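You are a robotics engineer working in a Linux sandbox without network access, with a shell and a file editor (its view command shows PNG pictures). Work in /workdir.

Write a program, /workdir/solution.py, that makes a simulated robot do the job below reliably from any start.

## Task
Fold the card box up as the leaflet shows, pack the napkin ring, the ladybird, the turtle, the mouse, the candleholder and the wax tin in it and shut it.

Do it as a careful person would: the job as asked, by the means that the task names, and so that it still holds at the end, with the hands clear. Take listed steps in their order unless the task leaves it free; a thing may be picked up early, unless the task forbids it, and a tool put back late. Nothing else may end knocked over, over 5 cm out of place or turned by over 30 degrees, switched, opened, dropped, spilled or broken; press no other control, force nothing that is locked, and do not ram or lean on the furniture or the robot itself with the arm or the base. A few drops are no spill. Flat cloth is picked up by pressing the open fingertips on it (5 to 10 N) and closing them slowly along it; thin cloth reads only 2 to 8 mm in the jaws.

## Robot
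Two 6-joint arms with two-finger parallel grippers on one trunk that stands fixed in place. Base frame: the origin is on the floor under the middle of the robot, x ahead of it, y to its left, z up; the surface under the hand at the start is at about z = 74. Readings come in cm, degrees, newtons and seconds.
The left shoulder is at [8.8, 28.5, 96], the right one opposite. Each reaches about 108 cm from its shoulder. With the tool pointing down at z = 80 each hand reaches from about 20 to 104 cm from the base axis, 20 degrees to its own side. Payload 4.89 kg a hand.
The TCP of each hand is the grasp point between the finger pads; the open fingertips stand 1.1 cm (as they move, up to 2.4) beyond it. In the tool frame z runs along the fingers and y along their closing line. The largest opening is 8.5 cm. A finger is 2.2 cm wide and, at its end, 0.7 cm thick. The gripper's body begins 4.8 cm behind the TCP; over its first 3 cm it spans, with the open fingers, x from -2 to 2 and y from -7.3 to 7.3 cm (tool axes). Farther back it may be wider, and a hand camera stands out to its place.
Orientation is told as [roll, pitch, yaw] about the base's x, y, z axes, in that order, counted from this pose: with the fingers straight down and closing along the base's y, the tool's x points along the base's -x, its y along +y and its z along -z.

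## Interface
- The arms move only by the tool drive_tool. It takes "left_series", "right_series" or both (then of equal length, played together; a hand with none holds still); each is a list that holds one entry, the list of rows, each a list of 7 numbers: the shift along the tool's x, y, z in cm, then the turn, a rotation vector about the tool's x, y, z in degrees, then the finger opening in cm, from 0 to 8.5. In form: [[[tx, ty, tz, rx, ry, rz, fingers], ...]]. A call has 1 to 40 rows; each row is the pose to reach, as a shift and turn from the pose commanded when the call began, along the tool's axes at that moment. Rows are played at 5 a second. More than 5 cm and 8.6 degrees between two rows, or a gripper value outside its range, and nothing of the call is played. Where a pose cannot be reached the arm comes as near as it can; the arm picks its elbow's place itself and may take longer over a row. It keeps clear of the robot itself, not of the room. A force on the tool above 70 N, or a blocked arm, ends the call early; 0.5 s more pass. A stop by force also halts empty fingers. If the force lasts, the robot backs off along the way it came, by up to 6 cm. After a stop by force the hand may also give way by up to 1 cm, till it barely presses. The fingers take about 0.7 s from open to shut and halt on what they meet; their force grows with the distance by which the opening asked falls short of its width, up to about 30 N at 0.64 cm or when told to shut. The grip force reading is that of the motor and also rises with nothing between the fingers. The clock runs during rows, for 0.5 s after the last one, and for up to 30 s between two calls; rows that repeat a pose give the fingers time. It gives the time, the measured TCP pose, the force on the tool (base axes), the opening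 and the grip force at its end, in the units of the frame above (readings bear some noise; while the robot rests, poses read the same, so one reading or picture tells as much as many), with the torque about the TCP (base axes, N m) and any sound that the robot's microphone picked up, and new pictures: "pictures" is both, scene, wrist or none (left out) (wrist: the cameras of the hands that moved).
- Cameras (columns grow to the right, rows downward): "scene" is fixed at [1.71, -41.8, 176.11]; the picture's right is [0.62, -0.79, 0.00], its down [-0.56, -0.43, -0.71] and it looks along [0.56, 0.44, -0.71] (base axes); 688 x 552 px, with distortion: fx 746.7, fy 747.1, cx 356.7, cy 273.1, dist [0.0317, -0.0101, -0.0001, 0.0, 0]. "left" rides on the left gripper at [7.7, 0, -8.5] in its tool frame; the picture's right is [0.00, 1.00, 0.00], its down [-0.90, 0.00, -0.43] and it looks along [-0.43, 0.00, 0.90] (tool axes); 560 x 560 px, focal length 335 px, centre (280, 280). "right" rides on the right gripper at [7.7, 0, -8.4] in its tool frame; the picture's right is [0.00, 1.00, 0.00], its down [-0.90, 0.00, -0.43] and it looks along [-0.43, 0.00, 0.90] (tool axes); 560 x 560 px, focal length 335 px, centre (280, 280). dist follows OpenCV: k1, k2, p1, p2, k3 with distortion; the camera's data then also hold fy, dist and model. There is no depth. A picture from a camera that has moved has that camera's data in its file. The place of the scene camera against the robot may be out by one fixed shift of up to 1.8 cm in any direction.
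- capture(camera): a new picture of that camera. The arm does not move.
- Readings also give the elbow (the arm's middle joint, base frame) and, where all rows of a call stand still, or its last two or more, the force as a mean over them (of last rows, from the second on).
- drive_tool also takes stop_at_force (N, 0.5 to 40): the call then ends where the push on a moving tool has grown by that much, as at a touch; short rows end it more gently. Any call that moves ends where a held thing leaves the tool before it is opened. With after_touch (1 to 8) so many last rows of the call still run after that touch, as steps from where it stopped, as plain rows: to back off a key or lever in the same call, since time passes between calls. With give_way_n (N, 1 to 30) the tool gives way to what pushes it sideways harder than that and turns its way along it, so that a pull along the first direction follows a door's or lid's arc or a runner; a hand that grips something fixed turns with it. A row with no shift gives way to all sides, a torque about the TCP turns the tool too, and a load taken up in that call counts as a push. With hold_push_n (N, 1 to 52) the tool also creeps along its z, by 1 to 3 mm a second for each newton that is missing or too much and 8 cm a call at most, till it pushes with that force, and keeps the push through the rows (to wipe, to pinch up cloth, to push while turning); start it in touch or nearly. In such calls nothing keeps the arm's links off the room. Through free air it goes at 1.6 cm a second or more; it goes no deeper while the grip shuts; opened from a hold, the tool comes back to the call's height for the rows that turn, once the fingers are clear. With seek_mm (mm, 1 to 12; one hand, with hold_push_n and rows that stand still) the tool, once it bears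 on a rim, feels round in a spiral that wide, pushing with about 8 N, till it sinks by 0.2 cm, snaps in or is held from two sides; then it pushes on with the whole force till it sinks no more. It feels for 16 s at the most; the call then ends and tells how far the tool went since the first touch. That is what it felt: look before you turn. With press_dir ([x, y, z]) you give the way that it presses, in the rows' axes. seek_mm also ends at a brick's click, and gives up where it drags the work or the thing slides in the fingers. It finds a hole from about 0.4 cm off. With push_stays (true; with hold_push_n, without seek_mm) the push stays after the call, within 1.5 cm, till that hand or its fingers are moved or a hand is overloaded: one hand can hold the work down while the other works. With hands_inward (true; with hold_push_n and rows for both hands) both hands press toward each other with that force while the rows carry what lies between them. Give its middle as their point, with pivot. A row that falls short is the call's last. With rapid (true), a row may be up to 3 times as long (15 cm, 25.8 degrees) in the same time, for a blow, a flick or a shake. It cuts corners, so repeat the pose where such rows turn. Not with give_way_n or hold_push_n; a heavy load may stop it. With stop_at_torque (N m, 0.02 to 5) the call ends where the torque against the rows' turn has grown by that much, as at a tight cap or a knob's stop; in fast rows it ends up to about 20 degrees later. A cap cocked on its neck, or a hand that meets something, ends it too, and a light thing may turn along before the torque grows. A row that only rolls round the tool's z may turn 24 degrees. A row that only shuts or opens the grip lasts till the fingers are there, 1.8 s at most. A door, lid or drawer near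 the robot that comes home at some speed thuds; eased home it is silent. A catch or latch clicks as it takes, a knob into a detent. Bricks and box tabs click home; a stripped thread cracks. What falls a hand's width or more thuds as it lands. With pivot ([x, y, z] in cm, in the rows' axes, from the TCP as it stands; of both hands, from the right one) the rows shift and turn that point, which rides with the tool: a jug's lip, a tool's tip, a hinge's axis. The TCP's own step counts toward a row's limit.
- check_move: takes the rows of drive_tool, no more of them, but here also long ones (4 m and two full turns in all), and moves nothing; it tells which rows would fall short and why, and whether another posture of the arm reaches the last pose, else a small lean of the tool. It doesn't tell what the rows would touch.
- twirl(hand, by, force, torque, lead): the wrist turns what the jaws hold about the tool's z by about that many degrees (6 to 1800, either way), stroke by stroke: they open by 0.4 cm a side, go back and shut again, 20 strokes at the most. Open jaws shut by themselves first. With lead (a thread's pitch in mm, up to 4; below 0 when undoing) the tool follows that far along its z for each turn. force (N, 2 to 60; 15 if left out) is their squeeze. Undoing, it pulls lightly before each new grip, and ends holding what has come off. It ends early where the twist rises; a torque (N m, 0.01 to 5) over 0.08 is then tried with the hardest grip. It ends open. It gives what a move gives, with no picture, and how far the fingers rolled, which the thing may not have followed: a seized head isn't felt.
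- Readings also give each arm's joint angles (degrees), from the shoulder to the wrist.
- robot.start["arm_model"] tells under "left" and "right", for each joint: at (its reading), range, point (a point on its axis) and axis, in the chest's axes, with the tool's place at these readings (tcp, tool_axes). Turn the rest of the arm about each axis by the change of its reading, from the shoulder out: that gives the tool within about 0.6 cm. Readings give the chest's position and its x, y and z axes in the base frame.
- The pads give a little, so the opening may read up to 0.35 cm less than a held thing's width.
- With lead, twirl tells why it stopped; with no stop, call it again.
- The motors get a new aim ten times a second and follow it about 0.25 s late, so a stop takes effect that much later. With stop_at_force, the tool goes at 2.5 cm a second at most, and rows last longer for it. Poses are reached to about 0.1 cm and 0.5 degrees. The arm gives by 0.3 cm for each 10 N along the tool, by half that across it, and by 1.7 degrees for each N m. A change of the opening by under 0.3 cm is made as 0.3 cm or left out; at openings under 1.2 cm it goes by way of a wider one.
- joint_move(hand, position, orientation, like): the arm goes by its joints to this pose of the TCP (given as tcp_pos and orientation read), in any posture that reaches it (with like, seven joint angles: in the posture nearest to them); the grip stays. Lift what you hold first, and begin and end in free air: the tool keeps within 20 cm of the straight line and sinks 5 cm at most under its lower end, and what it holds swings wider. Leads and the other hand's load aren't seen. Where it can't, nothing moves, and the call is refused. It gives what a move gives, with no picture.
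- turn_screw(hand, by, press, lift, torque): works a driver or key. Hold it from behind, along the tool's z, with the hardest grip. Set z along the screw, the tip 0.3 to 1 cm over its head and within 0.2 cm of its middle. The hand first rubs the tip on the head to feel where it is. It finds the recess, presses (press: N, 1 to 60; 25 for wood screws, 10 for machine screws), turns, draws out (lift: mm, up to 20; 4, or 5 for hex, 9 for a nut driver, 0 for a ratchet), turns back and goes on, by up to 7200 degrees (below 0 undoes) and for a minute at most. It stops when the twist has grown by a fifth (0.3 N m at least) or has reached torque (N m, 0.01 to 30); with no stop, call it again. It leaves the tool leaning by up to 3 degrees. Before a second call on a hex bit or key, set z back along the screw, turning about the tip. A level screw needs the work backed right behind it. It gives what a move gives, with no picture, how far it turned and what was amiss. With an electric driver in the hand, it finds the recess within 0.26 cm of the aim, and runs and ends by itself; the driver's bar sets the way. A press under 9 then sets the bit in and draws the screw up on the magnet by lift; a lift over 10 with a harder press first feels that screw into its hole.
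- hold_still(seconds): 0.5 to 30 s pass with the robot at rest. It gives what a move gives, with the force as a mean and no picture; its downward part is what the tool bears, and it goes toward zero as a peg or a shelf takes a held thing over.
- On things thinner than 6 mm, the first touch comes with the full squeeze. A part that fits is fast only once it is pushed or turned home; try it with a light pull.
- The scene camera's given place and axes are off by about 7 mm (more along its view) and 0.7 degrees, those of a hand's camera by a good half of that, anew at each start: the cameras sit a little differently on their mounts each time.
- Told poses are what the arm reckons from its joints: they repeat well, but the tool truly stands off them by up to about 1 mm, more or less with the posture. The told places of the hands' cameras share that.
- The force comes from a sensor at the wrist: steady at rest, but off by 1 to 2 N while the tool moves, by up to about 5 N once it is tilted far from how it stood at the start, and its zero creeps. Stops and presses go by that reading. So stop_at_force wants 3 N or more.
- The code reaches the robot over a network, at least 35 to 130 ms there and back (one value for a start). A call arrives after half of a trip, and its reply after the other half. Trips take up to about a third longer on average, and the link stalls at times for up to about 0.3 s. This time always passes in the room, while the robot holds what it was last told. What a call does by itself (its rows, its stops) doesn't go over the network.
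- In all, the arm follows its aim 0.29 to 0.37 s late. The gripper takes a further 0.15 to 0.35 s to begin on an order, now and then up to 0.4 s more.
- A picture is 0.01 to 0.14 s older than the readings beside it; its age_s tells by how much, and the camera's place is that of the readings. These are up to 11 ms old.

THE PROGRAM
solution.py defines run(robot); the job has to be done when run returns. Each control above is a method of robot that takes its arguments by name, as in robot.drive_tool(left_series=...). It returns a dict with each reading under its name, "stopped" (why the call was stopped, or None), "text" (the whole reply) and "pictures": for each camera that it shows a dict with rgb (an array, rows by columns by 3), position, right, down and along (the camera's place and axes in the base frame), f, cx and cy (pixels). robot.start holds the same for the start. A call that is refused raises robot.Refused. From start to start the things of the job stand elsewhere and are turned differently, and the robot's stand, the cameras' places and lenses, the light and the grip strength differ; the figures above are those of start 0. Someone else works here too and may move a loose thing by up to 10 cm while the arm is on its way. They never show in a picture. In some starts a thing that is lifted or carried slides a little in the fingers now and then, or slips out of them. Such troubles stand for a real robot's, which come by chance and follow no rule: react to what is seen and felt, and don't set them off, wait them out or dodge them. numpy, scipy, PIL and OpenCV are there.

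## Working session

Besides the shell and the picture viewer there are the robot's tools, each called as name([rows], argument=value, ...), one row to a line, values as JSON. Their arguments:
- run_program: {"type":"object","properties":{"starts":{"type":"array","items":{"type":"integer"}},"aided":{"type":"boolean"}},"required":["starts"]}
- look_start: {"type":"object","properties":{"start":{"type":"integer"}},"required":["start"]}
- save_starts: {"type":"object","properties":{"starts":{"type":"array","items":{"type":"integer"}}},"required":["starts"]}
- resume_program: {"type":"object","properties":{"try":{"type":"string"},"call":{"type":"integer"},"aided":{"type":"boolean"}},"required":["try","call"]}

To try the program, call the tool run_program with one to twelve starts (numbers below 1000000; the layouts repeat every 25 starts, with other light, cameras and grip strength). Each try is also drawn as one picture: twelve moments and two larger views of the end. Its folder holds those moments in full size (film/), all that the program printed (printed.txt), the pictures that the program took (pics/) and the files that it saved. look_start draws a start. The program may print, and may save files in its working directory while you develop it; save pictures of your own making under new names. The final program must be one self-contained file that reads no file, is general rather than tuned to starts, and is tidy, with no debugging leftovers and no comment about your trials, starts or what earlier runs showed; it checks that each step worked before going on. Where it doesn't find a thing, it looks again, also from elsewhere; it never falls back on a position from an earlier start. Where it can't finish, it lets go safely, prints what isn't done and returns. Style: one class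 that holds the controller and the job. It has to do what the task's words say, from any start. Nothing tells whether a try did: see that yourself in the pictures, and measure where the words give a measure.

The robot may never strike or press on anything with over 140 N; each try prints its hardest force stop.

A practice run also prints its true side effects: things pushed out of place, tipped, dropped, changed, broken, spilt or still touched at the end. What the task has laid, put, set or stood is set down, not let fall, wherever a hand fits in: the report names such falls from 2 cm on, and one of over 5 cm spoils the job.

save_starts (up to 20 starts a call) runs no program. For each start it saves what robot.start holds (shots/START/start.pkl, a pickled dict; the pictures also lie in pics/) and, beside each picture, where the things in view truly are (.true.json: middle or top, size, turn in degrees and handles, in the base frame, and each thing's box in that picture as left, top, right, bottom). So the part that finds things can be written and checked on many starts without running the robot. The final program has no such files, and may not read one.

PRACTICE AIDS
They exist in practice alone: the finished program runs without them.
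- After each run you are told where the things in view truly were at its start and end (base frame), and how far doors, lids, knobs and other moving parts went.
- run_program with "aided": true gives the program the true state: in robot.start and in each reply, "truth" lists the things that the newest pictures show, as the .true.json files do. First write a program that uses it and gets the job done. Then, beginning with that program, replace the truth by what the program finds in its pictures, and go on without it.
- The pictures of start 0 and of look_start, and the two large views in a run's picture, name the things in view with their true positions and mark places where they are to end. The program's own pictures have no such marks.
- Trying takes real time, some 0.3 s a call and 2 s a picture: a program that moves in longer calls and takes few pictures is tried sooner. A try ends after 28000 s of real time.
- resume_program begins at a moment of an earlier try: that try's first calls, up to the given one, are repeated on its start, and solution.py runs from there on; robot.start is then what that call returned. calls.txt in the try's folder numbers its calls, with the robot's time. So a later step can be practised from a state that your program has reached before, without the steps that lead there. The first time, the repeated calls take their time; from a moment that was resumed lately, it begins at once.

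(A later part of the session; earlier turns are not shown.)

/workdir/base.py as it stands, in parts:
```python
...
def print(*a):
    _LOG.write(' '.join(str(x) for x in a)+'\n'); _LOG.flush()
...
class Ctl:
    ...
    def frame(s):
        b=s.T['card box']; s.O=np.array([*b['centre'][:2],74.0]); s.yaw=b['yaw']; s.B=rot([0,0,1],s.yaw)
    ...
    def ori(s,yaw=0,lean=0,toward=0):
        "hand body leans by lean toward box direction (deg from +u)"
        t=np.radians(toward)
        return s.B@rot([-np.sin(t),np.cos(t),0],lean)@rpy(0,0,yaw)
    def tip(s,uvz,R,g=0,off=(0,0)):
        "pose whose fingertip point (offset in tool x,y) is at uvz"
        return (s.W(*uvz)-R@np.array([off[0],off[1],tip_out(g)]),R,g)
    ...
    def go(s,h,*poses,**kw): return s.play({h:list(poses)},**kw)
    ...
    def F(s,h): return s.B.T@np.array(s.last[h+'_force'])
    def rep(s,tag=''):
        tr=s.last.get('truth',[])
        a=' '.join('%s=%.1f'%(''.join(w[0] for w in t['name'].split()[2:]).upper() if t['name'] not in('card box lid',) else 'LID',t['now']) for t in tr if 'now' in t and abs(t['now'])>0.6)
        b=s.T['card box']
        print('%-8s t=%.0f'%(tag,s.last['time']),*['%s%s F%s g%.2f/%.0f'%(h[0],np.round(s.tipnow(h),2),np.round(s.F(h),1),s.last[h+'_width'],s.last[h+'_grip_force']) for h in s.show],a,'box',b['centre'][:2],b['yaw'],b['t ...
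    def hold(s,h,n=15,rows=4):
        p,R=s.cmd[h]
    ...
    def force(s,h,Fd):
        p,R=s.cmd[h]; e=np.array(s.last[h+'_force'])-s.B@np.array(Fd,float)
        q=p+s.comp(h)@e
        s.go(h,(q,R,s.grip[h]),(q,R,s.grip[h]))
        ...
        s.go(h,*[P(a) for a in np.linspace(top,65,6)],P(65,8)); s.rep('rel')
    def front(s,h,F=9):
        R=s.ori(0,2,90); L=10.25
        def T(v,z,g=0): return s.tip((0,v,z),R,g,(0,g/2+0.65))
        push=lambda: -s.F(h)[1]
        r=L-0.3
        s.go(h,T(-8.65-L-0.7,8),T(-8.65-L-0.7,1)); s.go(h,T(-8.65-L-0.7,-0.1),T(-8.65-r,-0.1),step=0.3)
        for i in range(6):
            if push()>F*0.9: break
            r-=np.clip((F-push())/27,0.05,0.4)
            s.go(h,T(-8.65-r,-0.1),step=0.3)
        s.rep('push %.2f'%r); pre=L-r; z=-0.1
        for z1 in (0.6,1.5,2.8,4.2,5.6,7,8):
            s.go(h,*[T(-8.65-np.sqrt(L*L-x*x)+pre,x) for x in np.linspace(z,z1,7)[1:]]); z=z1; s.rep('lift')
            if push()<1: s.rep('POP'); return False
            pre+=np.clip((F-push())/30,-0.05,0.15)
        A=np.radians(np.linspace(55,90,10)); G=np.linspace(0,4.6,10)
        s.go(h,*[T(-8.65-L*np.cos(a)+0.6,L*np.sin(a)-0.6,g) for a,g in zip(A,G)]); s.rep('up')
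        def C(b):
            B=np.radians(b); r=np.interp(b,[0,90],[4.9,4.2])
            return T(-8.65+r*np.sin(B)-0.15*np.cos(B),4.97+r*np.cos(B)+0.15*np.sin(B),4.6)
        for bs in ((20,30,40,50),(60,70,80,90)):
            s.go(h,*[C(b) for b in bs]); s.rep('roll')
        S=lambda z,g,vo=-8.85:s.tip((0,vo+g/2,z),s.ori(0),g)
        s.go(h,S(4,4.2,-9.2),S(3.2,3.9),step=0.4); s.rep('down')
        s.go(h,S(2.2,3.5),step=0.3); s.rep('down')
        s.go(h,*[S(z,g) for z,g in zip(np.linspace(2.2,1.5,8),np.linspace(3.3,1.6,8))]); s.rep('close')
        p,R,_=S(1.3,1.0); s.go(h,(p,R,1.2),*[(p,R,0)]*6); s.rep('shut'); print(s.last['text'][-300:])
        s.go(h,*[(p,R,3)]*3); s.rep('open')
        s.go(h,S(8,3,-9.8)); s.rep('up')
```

View /workdir/v/a.png

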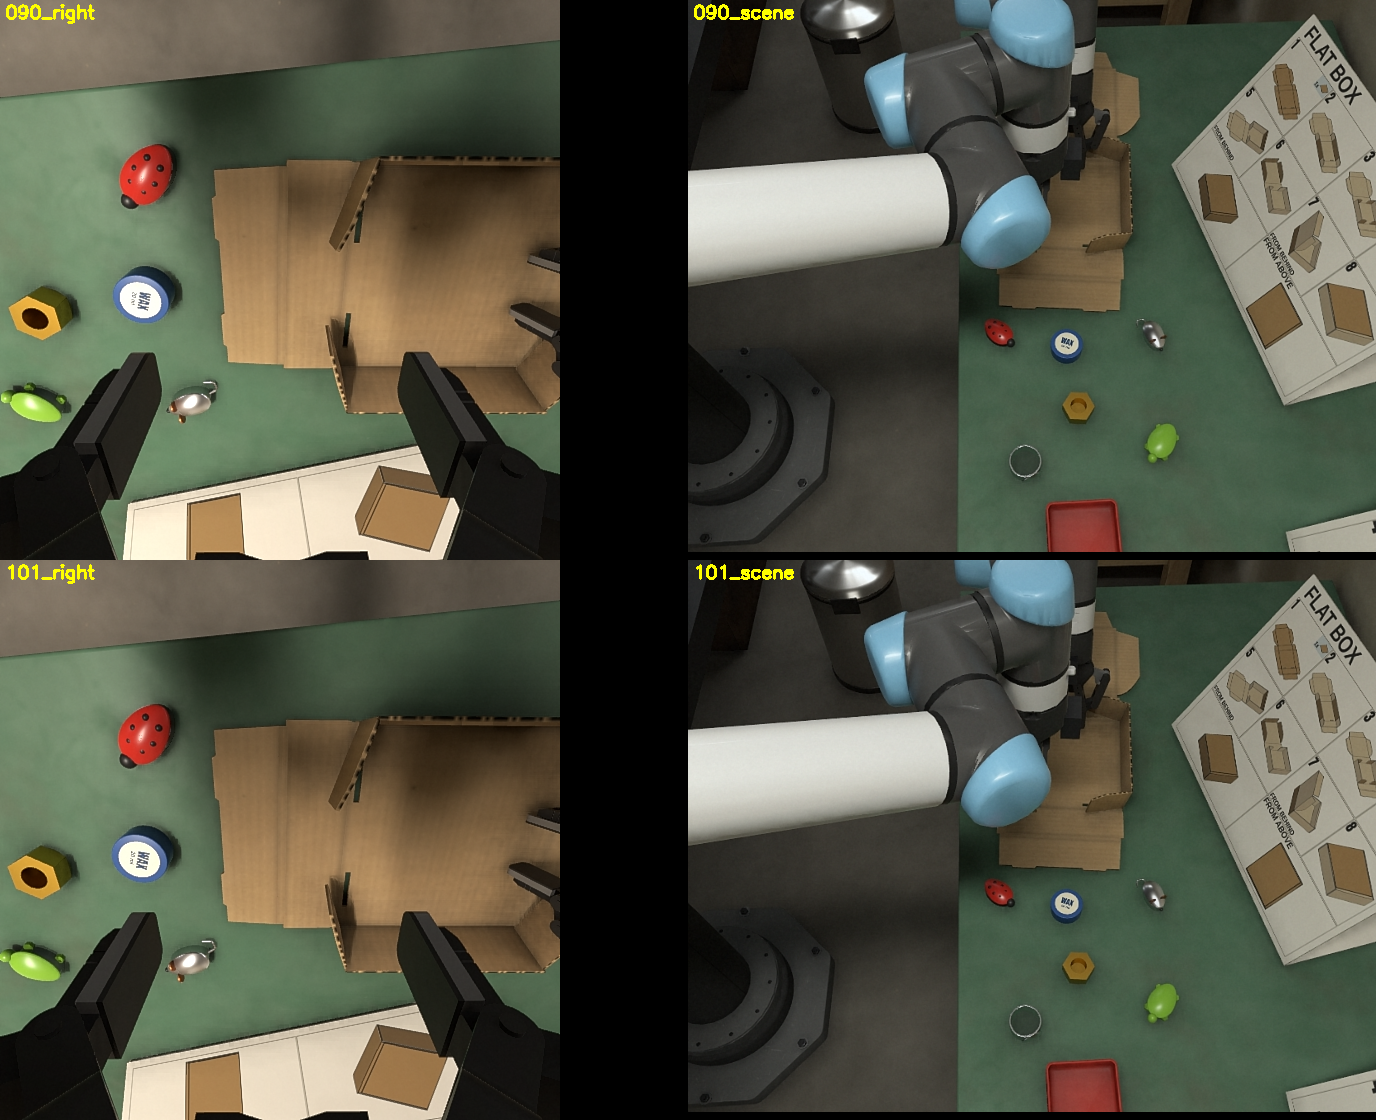

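```bash
cd /workdir && python3 - <<'E'
s=open('base.py').read()
a=s.index("        s.rep('push %.2f'%r); pre=L-r; z=-0.1\n        for z1 in (0.6,1.5"); b=s.index("        S=lambda z,g,vo")
s=s[:a]+'''        s.rep('push %.2f'%r); pre=L-r-0.15
        def E(fw,b,drop=0,back=0):
            a=np.radians([fw,fw+b/2,fw+b]); l=np.array([4.82,0.69,4.74])
            return T(-8.65-l@np.cos(a)-0.15*np.sin(a[2])+pre-back,0.15+l@np.sin(a)-0.15*np.cos(a[2])-drop)
        K=np.array([(0,0,.1,0),(2,4,0,-.05),(4,10,0,-.1),(7,22,0,-.1),(9,36,0,-.1),(10,50,.2,0),(12,65,.4,0),(14,78,.5,0),(14,78,1.9,.4)])
        for k0,k1 in zip(K,K[1:]):
            s.go(h,*[E(*k) for k in np.linspace(k0,k1,7)[1:]]); s.rep('lift')
            if push()<1: s.rep('POP'); return False
        A=np.radians(np.linspace(50,114,16)); G=np.clip(np.linspace(0,6,16),0,4.6)
        P=[T(-8.65-7*np.cos(a),0.15+7*np.sin(a),g) for a,g in zip(A,G)]
        for i in range(0,16,4): s.go(h,*P[i:i+4]); s.rep('up')
        s.go(h,T(-4.9,6.2,4.6),T(-4.4,5.2,4.6),step=0.4); s.rep('roll')
'''+s[b:]
s=s.replace("""for t in tr if 'now' in t and abs(t['now'])>0.6)""","""for t in sorted(tr,key=lambda t:t['name']) if 'now' in t and abs(t['now'])>0.6)""").replace("'%s=%.1f'%(''.join","'%s=%.0f'%(''.join")
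open('base.py','w').write(s)
E
cat base.py > solution.py; cat >> solution.py <<'E'
def run(robot):
    c=Ctl(robot); c.frame(); c.grip['left']=4; c.grip['right']=0; c.show=['right']
    c.front('right')
    c.go('right',c.tip((-4,-14,16),c.ori(0),8.5),pics='wrist'); c.rep('end')
E
```

```text
(no output)
```

resume_program(try="020_start3", call=66, aided=true)

```text
start 3: the program ran to its end; ended at 171 s after 10 calls; force stops 0; side effects: order box is still touched; picture: runs/022_start3/film.png
truly, at the start (base frame, cm): card box middle [75.4, 12.0, 74.1], turned -6.0 degrees; napkin ring middle [67.6, -29.0, 75.0], turned 23.0 degrees; card box inside top [75.4, 12.2, 74.3], turned -6.0 degrees; ladybird middle [64.8, -10.8, 74.9], turned -47.0 degrees; turtle middle [84.8, -27.3, 74.9], turned -127.0 degrees; mouse middle [85.8, -11.8, 75.0], turned 107.0 degrees; candleholder middle [74.7, -22.2, 75.0], turned 144.0 degrees; wax tin middle [73.8, -13.3, 74.9], turned -23.0 degrees; card box left side middle [63.9, 13.1, 74.1], turned to 0.0 degrees (shut 90.0, open 0.0); card box left back ear middle [65.0, 24.1, 74.1], turned to 0.0 degrees (shut 90.0, open 0.0); card box left front ear middle [62.8, 1.9, 74.1], turned to -0.0 degrees (shut 90.0, open 0.0); card box left lid wing middle [67.0, 34.9, 74.1], turned to 0.0 degrees (shut 90.0, open 0.0); card box back wall middle [76.5, 23.0, 74.1], turned to -0.0 degrees (shut 90.0, open 0.0); card box lid middle [77.5, 33.5, 74.1], turned to 0.0 degrees (shut 90.0, open 0.0); card box front wall middle [74.3, 1.0, 74.1], turned to -0.0 degrees (shut 90.0, open 0.0); card box wall top middle [74.1, -1.7, 74.1], turned to -0.0 degrees (shut 90.0, open 0.0)
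truly, at the end (base frame, cm): card box middle [75.1, 11.9, 74.1], turned -6.0 degrees; napkin ring middle [67.6, -29.0, 75.0], turned 23.0 degrees; card box inside top [75.1, 12.0, 74.3], turned -6.0 degrees; ladybird middle [64.8, -10.8, 74.9], turned -47.0 degrees; turtle middle [84.8, -27.3, 74.9], turned -127.0 degrees; mouse middle [85.8, -11.8, 75.0], turned 107.0 degrees; candleholder middle [74.7, -22.2, 75.0], turned 144.0 degrees; wax tin middle [73.8, -13.3, 74.9], turned -23.0 degrees; card box back wall middle [76.2, 22.9, 74.1], turned to 0.2 degrees (shut 90.0, open 0.0); card box left back ear middle [69.1, 21.4, 76.9], turned to 77.1 degrees (shut 90.0, open 0.0); card box right back ear middle [83.0, 20.0, 77.0], turned to 78.2 degrees (shut 90.0, open 0.0); card box left side middle [65.6, 12.8, 76.5], turned to 80.7 degrees (shut 90.0, open 0.0); card box right side middle [84.7, 10.9, 76.5], turned to 78.6 degrees (shut 90.0, open 0.0); card box lid middle [77.2, 33.4, 74.2], turned to -0.2 degrees (shut 90.0, open 0.0); card box left front ear middle [67.4, 3.3, 77.0], turned to 71.1 degrees (shut 90.0, open 0.0); card box inner wall middle [73.5, -4.6, 74.4], turned to -1.5 degrees (shut 90.0, open 0.0)
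truly, parts that move: card box left side turns from 90 (shut) to 0 (open) degrees: 0 at the start, 0 to 80.7 on the way, 80.7 at the end; card box left back ear turns from 90 (shut) to 0 (open) degrees: 0 at the start, 0 to 77.1 on the way, 77.1 at the end; card box left front ear turns from 90 (shut) to 0 (open) degrees: -0 at the start, -0 to 71.1 on the way, 71.1 at the end; card box left lid wing turns from 90 (shut) to 0 (open) degrees: 0 at the start, 0 to 0 on the way, 0 at the end; card box back wall turns from 90 (shut) to 0 (open) degrees: -0 at the start, -0 to 0.2 on the way, 0.2 at the end; card box lid turns from 90 (shut) to 0 (open) degrees: 0 at the start, -0.2 to 0 on the way, -0.2 at the end; card box front wall turns from 90 (shut) to 0 (open) degrees: -0 at the start, -0 to 14.1 on the way, 0 at the end; card box wall top turns from 90 (shut) to 0 (open) degrees: -0 at the start, -0 to 14.2 on the way, 6.1 at the end
```

```bash
cd /workdir && ./L 300; d=$(ls -d runs/* | tail -1); tail -n 1 $d/calls.txt; ls $d/pics
```

```text
/workdir/runs/022_start3
push 9.73 t=160 r[  0.07 -19.3    0.  ] F[-1.1 -8.1  2.5] g0.00/36 LBE=77 LS=81 RBE=78 RS=79 box [75.1, 11.8] -5.0 
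lift     t=162 r[  0.05 -19.25   0.64] F[-0.1 -4.7 -0.7] g0.00/36 FW=2 IW=1 LBE=77 LS=81 RBE=78 RS=79 WT=1 box [75.1, 11.8] -5.0 
lift     t=164 r[  0.04 -19.11   1.54] F[ 0.6 -5.8  0.1] g0.00/36 FW=5 IW=4 LBE=77 LS=81 RBE=78 RS=79 WT=4 box [75.1, 11.8] -6.0 
lift     t=166 r[  0.02 -18.64   3.07] F[ 0.6 -6.3  0.2] g0.00/36 FW=10 IW=8 LBE=77 LS=81 RBE=78 RFE=73 WT=9 box [75.1, 11.8] -6.0 
lift     t=168 r[  0.04 -17.85   4.51] F[ 0.3 -7.   1.8] g0.00/36 FW=14 IW=13 LBE=77 LFE=71 RBE=78 RFE=73 WT=14 box [75.1, 11.8] -6.0 
lift     t=170 r[ -0.02 -16.71   5.19] F[ 0.  -0.4 -0.2] g0.00/36 IW=-2 LBE=77 LFE=71 RBE=78 RFE=73 WT=6 box [75.1, 11.9] -6.0 
POP      t=170 r[ -0.02 -16.71   5.19] F[ 0.  -0.4 -0.2] g0.00/36 IW=-2 LBE=77 LFE=71 RBE=78 RFE=73 WT=6 box [75.1, 11.9] -6.0 
end      t=171 r[ -4.   -13.95  15.97] F[ 0.1 -0.2 -0.2] g8.47/0 IW=-2 LBE=77 LFE=71 LS=81 RBE=78 RS=79 box [75.1, 11.9] -6.0 
76 171.1 s drive_tool
091_right.json
091_right.png
091_scene.json
091_scene.png
102_right.json
102_right.png
```

```bash
cd /workdir && python3 - <<'E'
s=open('base.py').read()
s=s.replace("""        for k0,k1 in zip(K,K[1:]):
            s.go(h,*[E(*k) for k in np.linspace(k0,k1,7)[1:]]); s.rep('lift')
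""","""        for k0,k1 in zip(K,K[1:]):
            if k1[1] in (50,65):
                for k in np.linspace(k0,k1,6)[1:]:
                    s.go(h,E(*k)); s.rep('fine')
                    if push()<1: return False
                continue
            s.go(h,*[E(*k) for k in np.linspace(k0,k1,7)[1:]]); s.rep('lift')
""")
s=s.replace("if 'now' in t and abs(t['now'])>0.6)","if 'now' in t and abs(t['now'])>0.6 and not any(w in t['name'] for w in s.mute))").replace("s.T={};","s.T={}; s.mute=[];")
open('base.py','w').write(s)
E
cat base.py > solution.py; cat >> solution.py <<'E'
def run(robot):
    c=Ctl(robot); c.frame(); c.grip['left']=4; c.grip['right']=0; c.show=['right']; c.mute=['back','side']
    c.front('right')
    c.go('right',c.tip((-4,-14,16),c.ori(0),8.5),pics='wrist'); c.rep('end')
E
```

```text
(no output)
```

resume_program(try="020_start3", call=66, aided=true)

```text
start 3: the program ran to its end; ended at 174 s after 15 calls; force stops 0; side effects: order box is still touched; picture: runs/023_start3/film.png
truly, at the start (base frame, cm): card box middle [75.4, 12.0, 74.1], turned -6.0 degrees; napkin ring middle [67.6, -29.0, 75.0], turned 23.0 degrees; card box inside top [75.4, 12.2, 74.3], turned -6.0 degrees; ladybird middle [64.8, -10.8, 74.9], turned -47.0 degrees; turtle middle [84.8, -27.3, 74.9], turned -127.0 degrees; mouse middle [85.8, -11.8, 75.0], turned 107.0 degrees; candleholder middle [74.7, -22.2, 75.0], turned 144.0 degrees; wax tin middle [73.8, -13.3, 74.9], turned -23.0 degrees; card box left side middle [63.9, 13.1, 74.1], turned to 0.0 degrees (shut 90.0, open 0.0); card box left back ear middle [65.0, 24.1, 74.1], turned to 0.0 degrees (shut 90.0, open 0.0); card box left front ear middle [62.8, 1.9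, 74.1], turned to -0.0 degrees (shut 90.0, open 0.0); card box left lid wing middle [67.0, 34.9, 74.1], turned to 0.0 degrees (shut 90.0, open 0.0); card box back wall middle [76.5, 23.0, 74.1], turned to -0.0 degrees (shut 90.0, open 0.0); card box lid middle [77.5, 33.5, 74.1], turned to 0.0 degrees (shut 90.0, open 0.0); card box front wall middle [74.3, 1.0, 74.1], turned to -0.0 degrees (shut 90.0, open 0.0); card box wall top middle [74.1, -1.7, 74.1], turned to -0.0 degrees (shut 90.0, open 0.0)
truly, at the end (base frame, cm): card box middle [75.1, 11.9, 74.1], turned -6.0 degrees; napkin ring middle [67.6, -29.0, 75.0], turned 23.0 degrees; card box inside top [75.1, 12.0, 74.3], turned -6.0 degrees; ladybird middle [64.8, -10.8, 74.9], turned -47.0 degrees; turtle middle [84.8, -27.3, 74.9], turned -127.0 degrees; mouse middle [85.8, -11.8, 75.0], turned 107.0 degrees; candleholder middle [74.7, -22.2, 75.0], turned 144.0 degrees; wax tin middle [73.8, -13.3, 74.9], turned -23.0 degrees; card box back wall middle [76.2, 22.9, 74.1], turned to 0.2 degrees (shut 90.0, open 0.0); card box left back ear middle [69.1, 21.4, 76.9], turned to 77.1 degrees (shut 90.0, open 0.0); card box right back ear middle [83.0, 20.0, 77.0], turned to 78.2 degrees (shut 90.0, open 0.0); card box left side middle [65.6, 12.8, 76.5], turned to 80.7 degrees (shut 90.0, open 0.0); card box right side middle [84.7, 10.9, 76.5], turned to 78.6 degrees (shut 90.0, open 0.0); card box lid middle [77.2, 33.4, 74.2], turned to -0.2 degrees (shut 90.0, open 0.0); card box left front ear middle [67.4, 3.3, 77.0], turned to 71.1 degrees (shut 90.0, open 0.0); card box inner wall middle [73.5, -4.5, 74.4], turned to -1.5 degrees (shut 90.0, open 0.0)
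truly, parts that move: card box left side turns from 90 (shut) to 0 (open) degrees: 0 at the start, 0 to 80.7 on the way, 80.7 at the end; card box left back ear turns from 90 (shut) to 0 (open) degrees: 0 at the start, 0 to 77.1 on the way, 77.1 at the end; card box left front ear turns from 90 (shut) to 0 (open) degrees: -0 at the start, -0 to 71.1 on the way, 71.1 at the end; card box left lid wing turns from 90 (shut) to 0 (open) degrees: 0 at the start, 0 to 0 on the way, 0 at the end; card box back wall turns from 90 (shut) to 0 (open) degrees: -0 at the start, -0 to 0.2 on the way, 0.2 at the end; card box lid turns from 90 (shut) to 0 (open) degrees: 0 at the start, -0.2 to 0 on the way, -0.2 at the end; card box front wall turns from 90 (shut) to 0 (open) degrees: -0 at the start, -0 to 14.5 on the way, 0.1 at the end; card box wall top turns from 90 (shut) to 0 (open) degrees: -0 at the start, -0 to 24.6 on the way, 5.3 at the end
```

```bash
cd /workdir && ./L 300 | tail -n +5; d=$(ls -d runs/* | tail -1); tail -n 1 $d/calls.txt
```

```text
lift     t=167 r[  0.  -18.6   3.1] F[ 1.3 -5.9  0.2] g0.00/31 FW=10 IW=8 RFE=73 WT=9 box [75.1, 11.9] -6.0 
lift     t=169 r[  0.04 -17.79   4.52] F[ 0.6 -8.4  1.8] g0.00/31 FW=14 IW=13 LFE=71 RFE=73 WT=14 box [75.1, 11.9] -6.0 
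fine     t=170 r[  0.02 -17.67   4.69] F[ 1.  -7.5  1.5] g0.00/32 FW=14 IW=14 LFE=71 RFE=73 WT=15 box [75.1, 11.9] -6.0 
fine     t=170 r[  0.02 -17.49   4.88] F[ 0.3 -8.4  2.2] g0.00/32 FW=14 IW=14 LFE=71 RFE=73 WT=18 box [75.1, 11.9] -6.0 
fine     t=171 r[  0.04 -17.3    5.04] F[ 0.6 -8.   2.7] g0.00/32 FW=14 IW=14 LFE=71 RFE=73 WT=21 box [75.1, 11.9] -6.0 
fine     t=172 r[  0.   -17.14   5.17] F[ 0.2 -7.5  2.5] g0.00/32 FW=13 IW=14 LFE=71 RFE=73 WT=25 box [75.1, 11.9] -6.0 
fine     t=173 r[ -0.05 -16.6    5.27] F[-0.1 -0.3 -0.1] g0.00/32 IW=-2 LFE=71 RFE=73 WT=5 box [75.1, 11.9] -6.0 
end      t=174 r[ -3.97 -13.94  16.04] F[ 0.4  0.7 -0.6] g8.47/0 IW=-2 LFE=71 box [75.1, 11.9] -6.0 
81 174.4 s drive_tool
```

```bash
cd /workdir && python3 - <<'E'
s=open('base.py').read()
a=s.index("    def front(s,h,F=9):"); b=s.index("        A=np.radians(np.linspace(50,114,16))")
s=s[:a]+'''    def front(s,h,F=14):
        R=s.ori(0,2,90); L=5.2; c0=-13.7
        def T(v,z,g=0): return s.tip((0,v,z),R,g,(0,g/2+0.65))
        push=lambda: -s.F(h)[1]
        r=L-0.5
        s.go(h,T(c0-L-0.7,8),T(c0-L-0.7,1)); s.go(h,T(c0-L-0.7,-0.1),T(c0-r,-0.1),step=0.3)
        for i in range(6):
            if push()>F*0.9: break
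            r-=np.clip((F-push())/27,0.05,0.4)
            s.go(h,T(c0-r,-0.1),step=0.3)
        s.rep('push %.2f'%r); pre=L-r; z=-0.1
        for z1 in np.linspace(0,3.7,6)[1:]:
            s.go(h,*[T(c0-np.sqrt(L*L-x*x)+pre,x) for x in np.linspace(z,z1,7)[1:]]); z=z1; s.rep('lift')
            if push()<1: s.rep('POP'); return False
            pre+=np.clip((F-push())/30,-0.05,0.1)
        for v,z in ((-15.7,4.1),(-14.8,4.3),(-14,4.3),(-13.5,4.6)):
            s.go(h,T(v,z),step=0.2); s.rep('in')
'''+s[b:]
open('base.py','w').write(s)
E
cat base.py > solution.py; cat >> solution.py <<'E'
def run(robot):
    c=Ctl(robot); c.frame(); c.grip['left']=4; c.grip['right']=0; c.show=['right']; c.mute=['back']
    c.force('left',(0,-5,33))
    c.front('right')
    c.go('right',c.tip((-4,-14,16),c.ori(0),8.5),pics='wrist'); c.rep('end')
E
```

```text
(no output)
```

resume_program(try="020_start3", call=66, aided=true)

```text
start 3: the program ran to its end; ended at 198 s after 26 calls; force stops 0; side effects: order box is still touched; picture: runs/024_start3/film.png
truly, at the start (base frame, cm): card box middle [75.4, 12.0, 74.1], turned -6.0 degrees; napkin ring middle [67.6, -29.0, 75.0], turned 23.0 degrees; card box inside top [75.4, 12.2, 74.3], turned -6.0 degrees; ladybird middle [64.8, -10.8, 74.9], turned -47.0 degrees; turtle middle [84.8, -27.3, 74.9], turned -127.0 degrees; mouse middle [85.8, -11.8, 75.0], turned 107.0 degrees; candleholder middle [74.7, -22.2, 75.0], turned 144.0 degrees; wax tin middle [73.8, -13.3, 74.9], turned -23.0 degrees; card box left side middle [63.9, 13.1, 74.1], turned to 0.0 degrees (shut 90.0, open 0.0); card box left back ear middle [65.0, 24.1, 74.1], turned to 0.0 degrees (shut 90.0, open 0.0); card box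 left front ear middle [62.8, 1.9, 74.1], turned to -0.0 degrees (shut 90.0, open 0.0); card box left lid wing middle [67.0, 34.9, 74.1], turned to 0.0 degrees (shut 90.0, open 0.0); card box back wall middle [76.5, 23.0, 74.1], turned to -0.0 degrees (shut 90.0, open 0.0); card box lid middle [77.5, 33.5, 74.1], turned to 0.0 degrees (shut 90.0, open 0.0); card box front wall middle [74.3, 1.0, 74.1], turned to -0.0 degrees (shut 90.0, open 0.0); card box wall top middle [74.1, -1.7, 74.1], turned to -0.0 degrees (shut 90.0, open 0.0)
truly, at the end (base frame, cm): card box middle [75.1, 12.0, 74.1], turned -6.0 degrees; napkin ring middle [67.6, -29.0, 75.0], turned 23.0 degrees; card box inside top [75.1, 12.1, 74.3], turned -6.0 degrees; ladybird middle [64.8, -10.8, 74.9], turned -47.0 degrees; turtle middle [84.8, -27.3, 74.9], turned -127.0 degrees; mouse middle [85.8, -11.8, 75.0], turned 107.0 degrees; candleholder middle [74.7, -22.2, 75.0], turned 144.0 degrees; wax tin middle [73.8, -13.3, 74.9], turned -23.0 degrees; card box back wall middle [76.2, 23.0, 74.1], turned to 0.3 degrees (shut 90.0, open 0.0); card box left back ear middle [69.1, 21.5, 76.9], turned to 77.1 degrees (shut 90.0, open 0.0); card box right back ear middle [83.0, 20.1, 77.0], turned to 78.2 degrees (shut 90.0, open 0.0); card box left side middle [65.6, 12.9, 76.5], turned to 80.7 degrees (shut 90.0, open 0.0); card box right side middle [84.7, 11.0, 76.5], turned to 78.6 degrees (shut 90.0, open 0.0); card box lid middle [77.2, 33.5, 74.2], turned to -0.3 degrees (shut 90.0, open 0.0); card box left front ear middle [67.5, 3.4, 77.0], turned to 71.0 degrees (shut 90.0, open 0.0); card box inner wall middle [73.6, -3.7, 76.1], turned to -0.2 degrees (shut 90.0, open 0.0)
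truly, parts that move: card box left side turns from 90 (shut) to 0 (open) degrees: 0 at the start, 0 to 80.7 on the way, 80.7 at the end; card box left back ear turns from 90 (shut) to 0 (open) degrees: 0 at the start, 0 to 77.1 on the way, 77.1 at the end; card box left front ear turns from 90 (shut) to 0 (open) degrees: -0 at the start, -0 to 71.1 on the way, 71 at the end; card box left lid wing turns from 90 (shut) to 0 (open) degrees: 0 at the start, 0 to 0 on the way, 0 at the end; card box back wall turns from 90 (shut) to 0 (open) degrees: -0 at the start, -0 to 0.3 on the way, 0.3 at the end; card box lid turns from 90 (shut) to 0 (open) degrees: 0 at the start, -0.3 to 0 on the way, -0.3 at the end; card box front wall turns from 90 (shut) to 0 (open) degrees: -0 at the start, -0.2 to 15.3 on the way, 0.2 at the end; card box wall top turns from 90 (shut) to 0 (open) degrees: -0 at the start, -0 to 79.5 on the way, 40.4 at the end
```

```bash
cd /workdir && ./L 300 | sed 's/box \[.*//'; d=$(ls -d runs/* | tail -1); tail -n 1 $d/calls.txt
```

```text
/workdir/runs/024_start3
push 4.44 t=161 r[  0.05 -19.17   0.  ] F[  0.2 -12.7   2.6] g0.00/32 LS=81 RS=79 
lift     t=163 r[  0.   -19.12   0.64] F[  1.4 -10.    0.3] g0.00/31 FW=2 IW=2 LS=81 RS=79 WT=2 
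lift     t=165 r[  0.03 -18.88   1.51] F[ -0.1 -10.8   0.6] g0.00/31 FW=2 IW=6 LS=81 RFE=73 WT=7 
lift     t=167 r[  0.06 -18.51   2.28] F[  0.5 -13.2   2.9] g0.00/32 FW=2 IW=12 LS=81 RFE=73 WT=12 
lift     t=169 r[  0.03 -18.     3.08] F[  0.6 -12.3   4. ] g0.00/32 FW=1 IW=15 LFE=71 RFE=73 WT=22 
lift     t=171 r[  0.05 -17.22   3.92] F[-0.3 -9.3  4.5] g0.00/31 IW=15 LFE=71 RFE=73 WT=35 
in       t=172 r[  0.05 -16.57   4.41] F[-0.5 -8.5  5.7] g0.00/32 IW=15 LFE=71 RFE=73 WT=45 
in       t=174 r[  0.07 -15.55   4.88] F[-1.4 -8.4 11.1] g0.00/32 IW=15 LFE=71 RFE=73 WT=57 
in       t=176 r[  0.08 -14.69   5.1 ] F[-1.6 -5.3 15.8] g0.00/31 IW=15 LFE=71 RFE=73 WT=67 
in       t=177 r[  0.06 -14.19   4.81] F[-0.4 -2.8  5.2] g0.00/32 IW=12 LFE=71 RFE=73 WT=77 
up       t=178 r[  0.02 -13.09   6.44] F[-0.3 -2.3 -1.4] g1.19/0 FW=15 IW=9 LFE=71 RFE=73 WT=80 
up       t=180 r[  0.02 -11.89   7.11] F[-0.2 -0.2 -0.4] g2.79/0 LFE=71 RFE=73 WT=40 
up       t=181 r[  0.01 -10.6    7.23] F[ 0.3 -0.7  0. ] g4.35/0 LFE=71 RFE=73 WT=40 
up       t=183 r[ 0.02 -8.74  6.69] F[ 0.7 -0.6  0. ] g4.69/0 LFE=71 RFE=73 WT=40 
roll     t=184 r[-0.02 -7.27  5.31] F[ 0.1 -0.5  0. ] g4.69/0 LFE=71 RFE=73 WT=40 
down     t=187 r[-0.03 -6.89  3.25] F[-0.   0.2  0.7] g3.88/0 LFE=71 RFE=73 WT=40 
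down     t=189 r[-0.01 -7.04  2.26] F[0.4 0.7 0.5] g3.57/0 LFE=71 RFE=73 WT=40 
close    t=191 r[-0.05 -7.98  1.54] F[0.8 0.8 0.2] g1.56/0 LFE=71 RFE=73 WT=40 
shut     t=194 r[-0.05 -8.29  1.32] F[-0.1 -0.4  0.3] g0.00/36 LFE=71 RFE=73 WT=40 
right_grip_force: 36.0
right_joint angles: [24.2, 57.4, 0.0, 58.3, 115.5, 89.7, 29.2]
right_elbow: [38.39, -26.7, 118.9]
right joints allow a turn about the tool's z of: [140.0, -200.0]
chest position: [-0.09, -0.01, 96.0]
chest axes: [[1.0, 0.0, 0.0008], [0.0, 1.0, 0.0001], [-0.0008, -0.0001, 1.0]]
open     t=195 r[ 0.01 -8.3   1.4 ] F[-0.2 -0.1 -0.2] g2.99/0 LFE=71 RFE=73 WT=40 
up       t=196 r[ 0.03 -8.26  8.05] F[ 0.2 -0.2 -0.6] g2.99/0 LFE=71 RFE=73 WT=40 
end      t=198 r[ -4.06 -13.99  16.02] F[ 0.2  0.6 -0.1] g8.53/0 LFE=71 LS=81 RS=79 
92 197.8 s drive_tool
```

```bash
cd /workdir && python3 - <<'E'
s=open('base.py').read()
a=s.index("        A=np.radians(np.linspace(50,114,16))"); b=s.index("        S=lambda z,g,vo")
s=s[:a]+'''    def front2(s,h):
        R=s.ori(0,2,90)
        def T(v,z,g=0): return s.tip((0,v-8.65,z),R,g,(0,g/2+0.65))
        s.go(h,T(-11,12),T(-11,1.6))
        for P in ((-9.3,1.6,0),(-8.3,3.5,0),(-6.6,5,0),(-4.5,6,0),(-1.3,6.9,1.5),(1.1,6.9,3),(2.7,6.7,4.6),(3.6,6,4.6),(4.2,5.2,4.6)):
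            s.go(h,T(*P),step=0.4); s.rep('up')
'''+s[b:]
s=s.replace("; print(s.last['text'][-300:])","")
s=s.replace("*[l for l in s.last['text'].split('\\n') if 'sound' in l or 'heard' in l]","*[l for l in s.last['text'].split('\\n') if not l.startswith(('time','left','right','chest','truth'))]")
open('base.py','w').write(s)
E
cat base.py > solution.py; cat >> solution.py <<'E'
def run(robot):
    c=Ctl(robot); c.frame(); c.grip['left']=4; c.show=['right']; c.mute=['back']
    c.front2('right')
    c.go('right',c.tip((-4,-14,16),c.ori(0),8.5),pics='wrist'); c.rep('end')
E
```

```text
(no output)
```

resume_program(try="024_start3", call=92, aided=true)

```text
start 3: the program ran to its end; ended at 228 s after 17 calls; force stops 0; side effects: order box is still touched; picture: runs/025_start3/film.png
truly, at the start (base frame, cm): card box middle [75.4, 12.0, 74.1], turned -6.0 degrees; napkin ring middle [67.6, -29.0, 75.0], turned 23.0 degrees; card box inside top [75.4, 12.2, 74.3], turned -6.0 degrees; ladybird middle [64.8, -10.8, 74.9], turned -47.0 degrees; turtle middle [84.8, -27.3, 74.9], turned -127.0 degrees; mouse middle [85.8, -11.8, 75.0], turned 107.0 degrees; candleholder middle [74.7, -22.2, 75.0], turned 144.0 degrees; wax tin middle [73.8, -13.3, 74.9], turned -23.0 degrees; card box left side middle [63.9, 13.1, 74.1], turned to 0.0 degrees (shut 90.0, open 0.0); card box left back ear middle [65.0, 24.1, 74.1], turned to 0.0 degrees (shut 90.0, open 0.0); card box left front ear middle [62.8, 1.9, 74.1], turned to -0.0 degrees (shut 90.0, open 0.0); card box left lid wing middle [67.0, 34.9, 74.1], turned to 0.0 degrees (shut 90.0, open 0.0); card box back wall middle [76.5, 23.0, 74.1], turned to -0.0 degrees (shut 90.0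, open 0.0); card box lid middle [77.5, 33.5, 74.1], turned to 0.0 degrees (shut 90.0, open 0.0); card box front wall middle [74.3, 1.0, 74.1], turned to -0.0 degrees (shut 90.0, open 0.0); card box wall top middle [74.1, -1.7, 74.1], turned to -0.0 degrees (shut 90.0, open 0.0)
truly, at the end (base frame, cm): card box middle [75.1, 11.9, 74.1], turned -6.0 degrees; napkin ring middle [67.6, -29.0, 75.0], turned 23.0 degrees; card box inside top [75.2, 12.1, 74.3], turned -6.0 degrees; ladybird middle [64.8, -10.8, 74.9], turned -47.0 degrees; turtle middle [84.8, -27.3, 74.9], turned -127.0 degrees; mouse middle [85.8, -11.8, 75.0], turned 107.0 degrees; candleholder middle [74.7, -22.2, 75.0], turned 144.0 degrees; wax tin middle [73.8, -13.3, 74.9], turned -23.0 degrees; card box back wall middle [76.2, 22.9, 74.2], turned to 0.4 degrees (shut 90.0, open 0.0); card box left back ear middle [69.1, 21.5, 76.9], turned to 77.1 degrees (shut 90.0, open 0.0); card box right back ear middle [83.0, 20.1, 77.0], turned to 78.2 degrees (shut 90.0, open 0.0); card box left side middle [65.6, 12.8, 76.5], turned to 80.7 degrees (shut 90.0, open 0.0); card box right side middle [84.7, 11.0, 76.5], turned to 78.6 degrees (shut 90.0, open 0.0); card box lid middle [77.2, 33.4, 74.2], turned to -0.4 degrees (shut 90.0, open 0.0); card box left front ear middle [67.5, 3.4, 77.0], turned to 71.0 degrees (shut 90.0, open 0.0); card box inner wall middle [73.6, -3.7, 76.2], turned to -0.1 degrees (shut 90.0, open 0.0)
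truly, parts that move: card box left side turns from 90 (shut) to 0 (open) degrees: 0 at the start, 0 to 80.7 on the way, 80.7 at the end; card box left back ear turns from 90 (shut) to 0 (open) degrees: 0 at the start, 0 to 77.1 on the way, 77.1 at the end; card box left front ear turns from 90 (shut) to 0 (open) degrees: -0 at the start, -0 to 71.1 on the way, 71 at the end; card box left lid wing turns from 90 (shut) to 0 (open) degrees: 0 at the start, 0 to 0 on the way, 0 at the end; card box back wall turns from 90 (shut) to 0 (open) degrees: -0 at the start, -0 to 0.4 on the way, 0.4 at the end; card box lid turns from 90 (shut) to 0 (open) degrees: 0 at the start, -0.4 to 0 on the way, -0.4 at the end; card box front wall turns from 90 (shut) to 0 (open) degrees: -0 at the start, -0.2 to 15.3 on the way, 0.3 at the end; card box wall top turns from 90 (shut) to 0 (open) degrees: -0 at the start, -0 to 79.5 on the way, 42.1 at the end
```

```bash
cd /workdir && ./L 300 | sed 's/box \[[^]]*\]//'; d=$(ls -d runs/* | tail -1); tail -n 1 $d/calls.txt; ls $d/pics
```

```text
/workdir/runs/025_start3
up       t=201 r[  0.11 -18.65   1.65] F[ 0.2 -3.5  2.4] g0.00/26 IW=2 LFE=71 RFE=73 WT=44  -6.0 
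up       t=203 r[  0.06 -17.59   3.48] F[-0.3 -1.3 -0.3] g0.00/26 FW=6 IW=3 LFE=71 RFE=73 WT=51  -6.0 
up       t=205 r[  0.02 -15.88   5.  ] F[-0.4 -1.7 -0.9] g0.00/26 FW=10 IW=5 LFE=71 RFE=73 WT=64  -6.0 
up       t=207 r[  0.05 -13.86   5.96] F[-0.2 -2.3 -0.2] g0.00/26 FW=10 IW=7 LFE=71 RFE=73 WT=77  -6.0 
up       t=209 r[  0.03 -11.31   6.9 ] F[ 0.5 -0.  -0.2] g1.50/0 LFE=71 RFE=73 WT=42  -6.0 
up       t=211 r[ 0.06 -9.7   6.97] F[ 0.2 -0.8 -0.6] g2.99/0 LFE=71 RFE=73 WT=42  -6.0 
up       t=212 r[ 0.02 -8.89  6.76] F[0.4 0.2 0.5] g4.59/0 LFE=71 RFE=73 WT=42  -6.0 
up       t=213 r[ 0.04 -7.94  6.07] F[ 0.4 -0.4 -0.3] g4.59/0 LFE=71 RFE=73 WT=42  -6.0 
up       t=214 r[ 0.03 -7.4   5.22] F[-0.1 -0.   0.5] g4.59/0 LFE=71 RFE=73 WT=42  -6.0 
down     t=217 r[ 0.02 -6.9   3.15] F[0.1 0.1 0.7] g3.91/0 LFE=71 RFE=73 WT=42  -6.0 
down     t=218 r[ 0.06 -7.05  2.2 ] F[ 0.5  0.2 -0.1] g3.47/0 LFE=71 RFE=73 WT=42  -6.0 
close    t=221 r[ 0.05 -8.07  1.44] F[ 0.2  0.2 -0.2] g1.53/0 LFE=71 RFE=73 WT=42  -6.0 
shut     t=224 r[-0.   -8.29  1.25] F[ 0.4 -0.3  0.3] g0.00/35 LFE=71 RFE=73 WT=42  -6.0 
open     t=225 r[ 0.01 -8.31  1.4 ] F[0.7 0.1 0.4] g2.99/0 LFE=71 RFE=73 WT=42  -6.0 
up       t=226 r[-0.01 -8.27  7.98] F[-0.5 -0.4 -0.9] g2.99/0 LFE=71 RFE=73 WT=42  -6.0 
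end      t=228 r[ -3.97 -13.98  16.01] F[ 0.1  0.4 -0.5] g8.53/0 LFE=71 LS=81 RS=79  -6.0 
109 227.9 s drive_tool
122_right.json
122_right.png
142_right.json
142_right.png
```

```bash
cd /workdir && python3 - <<'E'
s=open('base.py').read()
s=s.replace("((-9.3,1.6,0),(-8.3,3.5,0),(-6.6,5,0),(-4.5,6,0),(-1.3,6.9,1.5),(1.1,6.9,3),(2.7,6.7,4.6),(3.6,6,4.6),(4.2,5.2,4.6))","((-9.3,1.6,0),(-8.3,3,0),(-6.8,3.2,0),(-5.7,2.4,0),(-5.1,0.6,0),(-4.7,2.2,0),(-3.7,3.6,0),(-1.8,5.3,0),(0.5,6.3,2),(2.5,6.4,4.6),(3.6,6,4.6),(4.2,5.2,4.6))")
s=s.replace("s.go(h,T(*P),step=0.4); s.rep('up')\n","s.go(h,T(*P),step=0.4); s.rep('up')\n            if P[0]>2 and -s.F(h)[1]<1 and s.F(h)[2]<1: return\n")
open('base.py','w').write(s)
E
cat base.py > solution.py; cat >> solution.py <<'E'
def run(robot):
    c=Ctl(robot); c.frame(); c.grip['left']=4; c.show=['right']; c.mute=['back']
    c.front2('right')
    c.go('right',c.tip((-4,-14,16),c.ori(0),8.5),pics='wrist'); c.rep('end')
E
```

```text
(no output)
```

resume_program(try="024_start3", call=92, aided=true)

```text
start 3: the program ran to its end; ended at 231 s after 20 calls; force stops 0; side effects: order box is still touched; picture: runs/026_start3/film.png
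truly, at the start (base frame, cm): card box middle [75.4, 12.0, 74.1], turned -6.0 degrees; napkin ring middle [67.6, -29.0, 75.0], turned 23.0 degrees; card box inside top [75.4, 12.2, 74.3], turned -6.0 degrees; ladybird middle [64.8, -10.8, 74.9], turned -47.0 degrees; turtle middle [84.8, -27.3, 74.9], turned -127.0 degrees; mouse middle [85.8, -11.8, 75.0], turned 107.0 degrees; candleholder middle [74.7, -22.2, 75.0], turned 144.0 degrees; wax tin middle [73.8, -13.3, 74.9], turned -23.0 degrees; card box left side middle [63.9, 13.1, 74.1], turned to 0.0 degrees (shut 90.0, open 0.0); card box left back ear middle [65.0, 24.1, 74.1], turned to 0.0 degrees (shut 90.0, open 0.0); card box left front ear middle [62.8, 1.9, 74.1], turned to -0.0 degrees (shut 90.0, open 0.0); card box left lid wing middle [67.0, 34.9, 74.1], turned to 0.0 degrees (shut 90.0, open 0.0); card box back wall middle [76.5, 23.0, 74.1], turned to -0.0 degrees (shut 90.0, open 0.0); card box lid middle [77.5, 33.5, 74.1], turned to 0.0 degrees (shut 90.0, open 0.0); card box front wall middle [74.3, 1.0, 74.1], turned to -0.0 degrees (shut 90.0, open 0.0); card box wall top middle [74.1, -1.7, 74.1], turned to -0.0 degrees (shut 90.0, open 0.0)
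truly, at the end (base frame, cm): card box middle [75.1, 11.9, 74.1], turned -6.0 degrees; napkin ring middle [67.6, -29.0, 75.0], turned 23.0 degrees; card box inside top [75.2, 12.1, 74.3], turned -6.0 degrees; ladybird middle [64.8, -10.8, 74.9], turned -47.0 degrees; turtle middle [84.8, -27.3, 74.9], turned -127.0 degrees; mouse middle [85.8, -11.8, 75.0], turned 107.0 degrees; candleholder middle [74.7, -22.2, 75.0], turned 144.0 degrees; wax tin middle [73.8, -13.3, 74.9], turned -23.0 degrees; card box back wall middle [76.2, 23.0, 74.2], turned to 0.4 degrees (shut 90.0, open 0.0); card box left back ear middle [69.1, 21.5, 77.0], turned to 77.1 degrees (shut 90.0, open 0.0); card box right back ear middle [83.0, 20.1, 77.0], turned to 78.2 degrees (shut 90.0, open 0.0); card box left side middle [65.6, 12.9, 76.5], turned to 79.8 degrees (shut 90.0, open 0.0); card box right side middle [84.7, 11.0, 76.5], turned to 78.4 degrees (shut 90.0, open 0.0); card box inner wall middle [73.9, -0.6, 78.0], turned to 1.4 degrees (shut 90.0, open 0.0); card box lid middle [77.2, 33.5, 74.2], turned to -0.4 degrees (shut 90.0, open 0.0); card box left front ear middle [67.4, 3.4, 77.0], turned to 71.1 degrees (shut 90.0, open 0.0)
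truly, parts that move: card box left side turns from 90 (shut) to 0 (open) degrees: 0 at the start, 0 to 80.7 on the way, 79.8 at the end; card box left back ear turns from 90 (shut) to 0 (open) degrees: 0 at the start, 0 to 77.1 on the way, 77.1 at the end; card box left front ear turns from 90 (shut) to 0 (open) degrees: -0 at the start, -0 to 109.9 on the way, 71.1 at the end; card box left lid wing turns from 90 (shut) to 0 (open) degrees: 0 at the start, 0 to 0 on the way, 0 at the end; card box back wall turns from 90 (shut) to 0 (open) degrees: -0 at the start, -0 to 0.4 on the way, 0.4 at the end; card box lid turns from 90 (shut) to 0 (open) degrees: 0 at the start, -0.4 to 0 on the way, -0.4 at the end; card box front wall turns from 90 (shut) to 0 (open) degrees: -0 at the start, -0.1 to 26.3 on the way, 11 at the end; card box wall top turns from 90 (shut) to 0 (open) degrees: -0 at the start, -0 to 157.6 on the way, 92.6 at the end
```

```bash
cd /workdir && ./L 300 | sed 's/box \[[^]]*\]//'; d=$(ls -d runs/* | tail -1); tail -n 1 $d/calls.txt; ls $d/pics
```

```text
/workdir/runs/026_start3
up       t=201 r[  0.07 -18.65   1.77] F[ 0.4 -3.4  2.3] g0.00/36 IW=1 LFE=71 LS=81 WT=44  -6.0 
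up       t=203 r[  0.1  -17.59   2.97] F[ 0.1 -1.3 -0.1] g0.00/36 FW=5 IW=3 LFE=71 RFE=73 WT=52  -6.0 
up       t=204 r[  0.05 -16.11   3.18] F[-0.4 -2.4  1.6] g0.00/36 FW=4 IW=6 LFE=71 RFE=73 WT=69  -6.0 
up       t=206 r[  0.06 -15.01   2.61] F[ 1.1 -2.5  3.3] g0.00/36 IW=8 LFE=71 RFE=73 WT=82  -6.0 
up       t=207 r[  0.17 -14.38   1.05] F[ 0.2 -2.6  8.7] g0.00/36 IW=9 LFE=71 RFE=73 WT=100  -6.0 
up       t=209 r[  0.13 -14.11   2.11] F[ 1.1 -4.  -0.9] g0.00/36 FW=13 IW=6 LFE=71 RFE=73 WT=92  -6.0 
up       t=211 r[  0.05 -13.16   3.49] F[ 0.6 -5.6 -0.2] g0.00/36 FW=25 IW=6 LFE=71 RFE=73 WT=92  -6.0 
up       t=213 r[  0.08 -11.06   5.29] F[ 0.1 -2.6  0.2] g0.00/36 FW=26 IW=7 LFE=71 RFE=73 WT=99  -6.0 
up       t=214 r[ 0.01 -9.85  6.3 ] F[ 0.7 -1.9 -0.2] g2.01/1 FW=19 IW=6 LFE=71 RFE=73 WT=94  -6.0 
up       t=216 r[ 0.08 -9.08  6.53] F[-0.4 -1.3  0.9] g4.62/1 FW=19 IW=6 LFE=71 RFE=73 WT=88  -6.0 
up       t=217 r[ 0.05 -8.03  6.09] F[-0.7 -2.4  1.1] g4.62/0 FW=20 IW=7 LFE=71 RFE=73 WT=98  -6.0 
up       t=218 r[ 0.03 -7.41  5.39] F[-0.4 -1.6  2.3] g4.62/2 FW=17 IW=8 LFE=74 RFE=76 WT=109  -6.0 
down     t=220 r[ 0.05 -6.86  3.28] F[-0.9 -1.5  2.6] g4.08/1 FW=8 IW=8 LFE=91 RFE=91 WT=138  -6.0 
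down     t=222 r[ 0.02 -7.03  2.28] F[-0.3  0.4  2.8] g3.67/0 FW=5 IW=8 LFE=97 RFE=97 WT=149  -6.0 
close    t=224 r[ 0.04 -7.99  1.66] F[0.7 0.9 4.7] g1.60/0 FW=3 IW=8 LFE=102 RFE=101 WT=156  -6.0 
shut     t=226 r[ 0.06 -8.39  1.5 ] F[-0.4 -0.1  4.4] g0.00/35 FW=6 IW=10 LFE=110 RFE=109 WT=158  -6.0 
open     t=229 r[ 0.11 -8.38  1.73] F[ 0.8 -0.1  0.8] g2.99/1 FW=3 IW=6 LFE=98 RFE=97 WT=154  -6.0 
up       t=230 r[ 0.05 -8.31  8.01] F[ 0.7 -0.  -1. ] g2.99/0 FW=11 IW=1 LFE=71 RFE=73 WT=93  -6.0 
end      t=231 r[ -3.93 -14.03  15.98] F[-0.3  0.9 -0.4] g8.53/0 IW=1 LFE=71 LS=80 RS=78  -6.0 
112 231.3 s drive_tool
123_right.json
123_right.png
145_right.json
145_right.png
```

```bash
cd /workdir && grep -E "^(7[4-9]) " runs/024_start3/calls.txt; python3 - <<'E'
s=open('base.py').read()
a=s.index("        s.go(h,T(-11,12),T(-11,1.6))"); b=s.index("        S=lambda z,g,vo")
s=s[:a]+'''        s.go(h,T(-10.4,3.5),T(-11.3,2),T(-11.3,-0.05),step=1); s.rep('rel')
        def E(el,drop,r=9.6): return (-r*np.cos(np.radians(el))-0.62,max(-0.05,0.15+r*np.sin(np.radians(el))-drop),0)
        for P in (E(10,1.8,10),E(20,1.8,9.7),E(30,1.8),E(40,1.9),E(52,2.1),E(65,2.3),(-2.2,7.3,0),(0,7.8,1.5),(2,7.6,3),(3.3,6.8,4.6),(4.2,5.2,4.6)):
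            s.go(h,T(*P),step=0.4); s.rep('up')
            if P[0]>1 and -s.F(h)[1]<1 and s.F(h)[2]<1: return
'''+s[b:]
open('base.py','w').write(s)
E
cat base.py > solution.py; cat >> solution.py <<'E'
def run(robot):
    c=Ctl(robot); c.frame(); c.grip['left']=4; c.grip['right']=0; c.show=['right']; c.mute=['back']; c.rep('start')
    c.front2('right')
    c.go('right',c.tip((-4,-14,16),c.ori(0),8.5),pics='wrist'); c.rep('end')
E
```

```text
74 167.1 s drive_tool
75 169.0 s drive_tool
76 170.9 s drive_tool
77 172.3 s drive_tool
78 174.0 s drive_tool
79 175.5 s drive_tool
```

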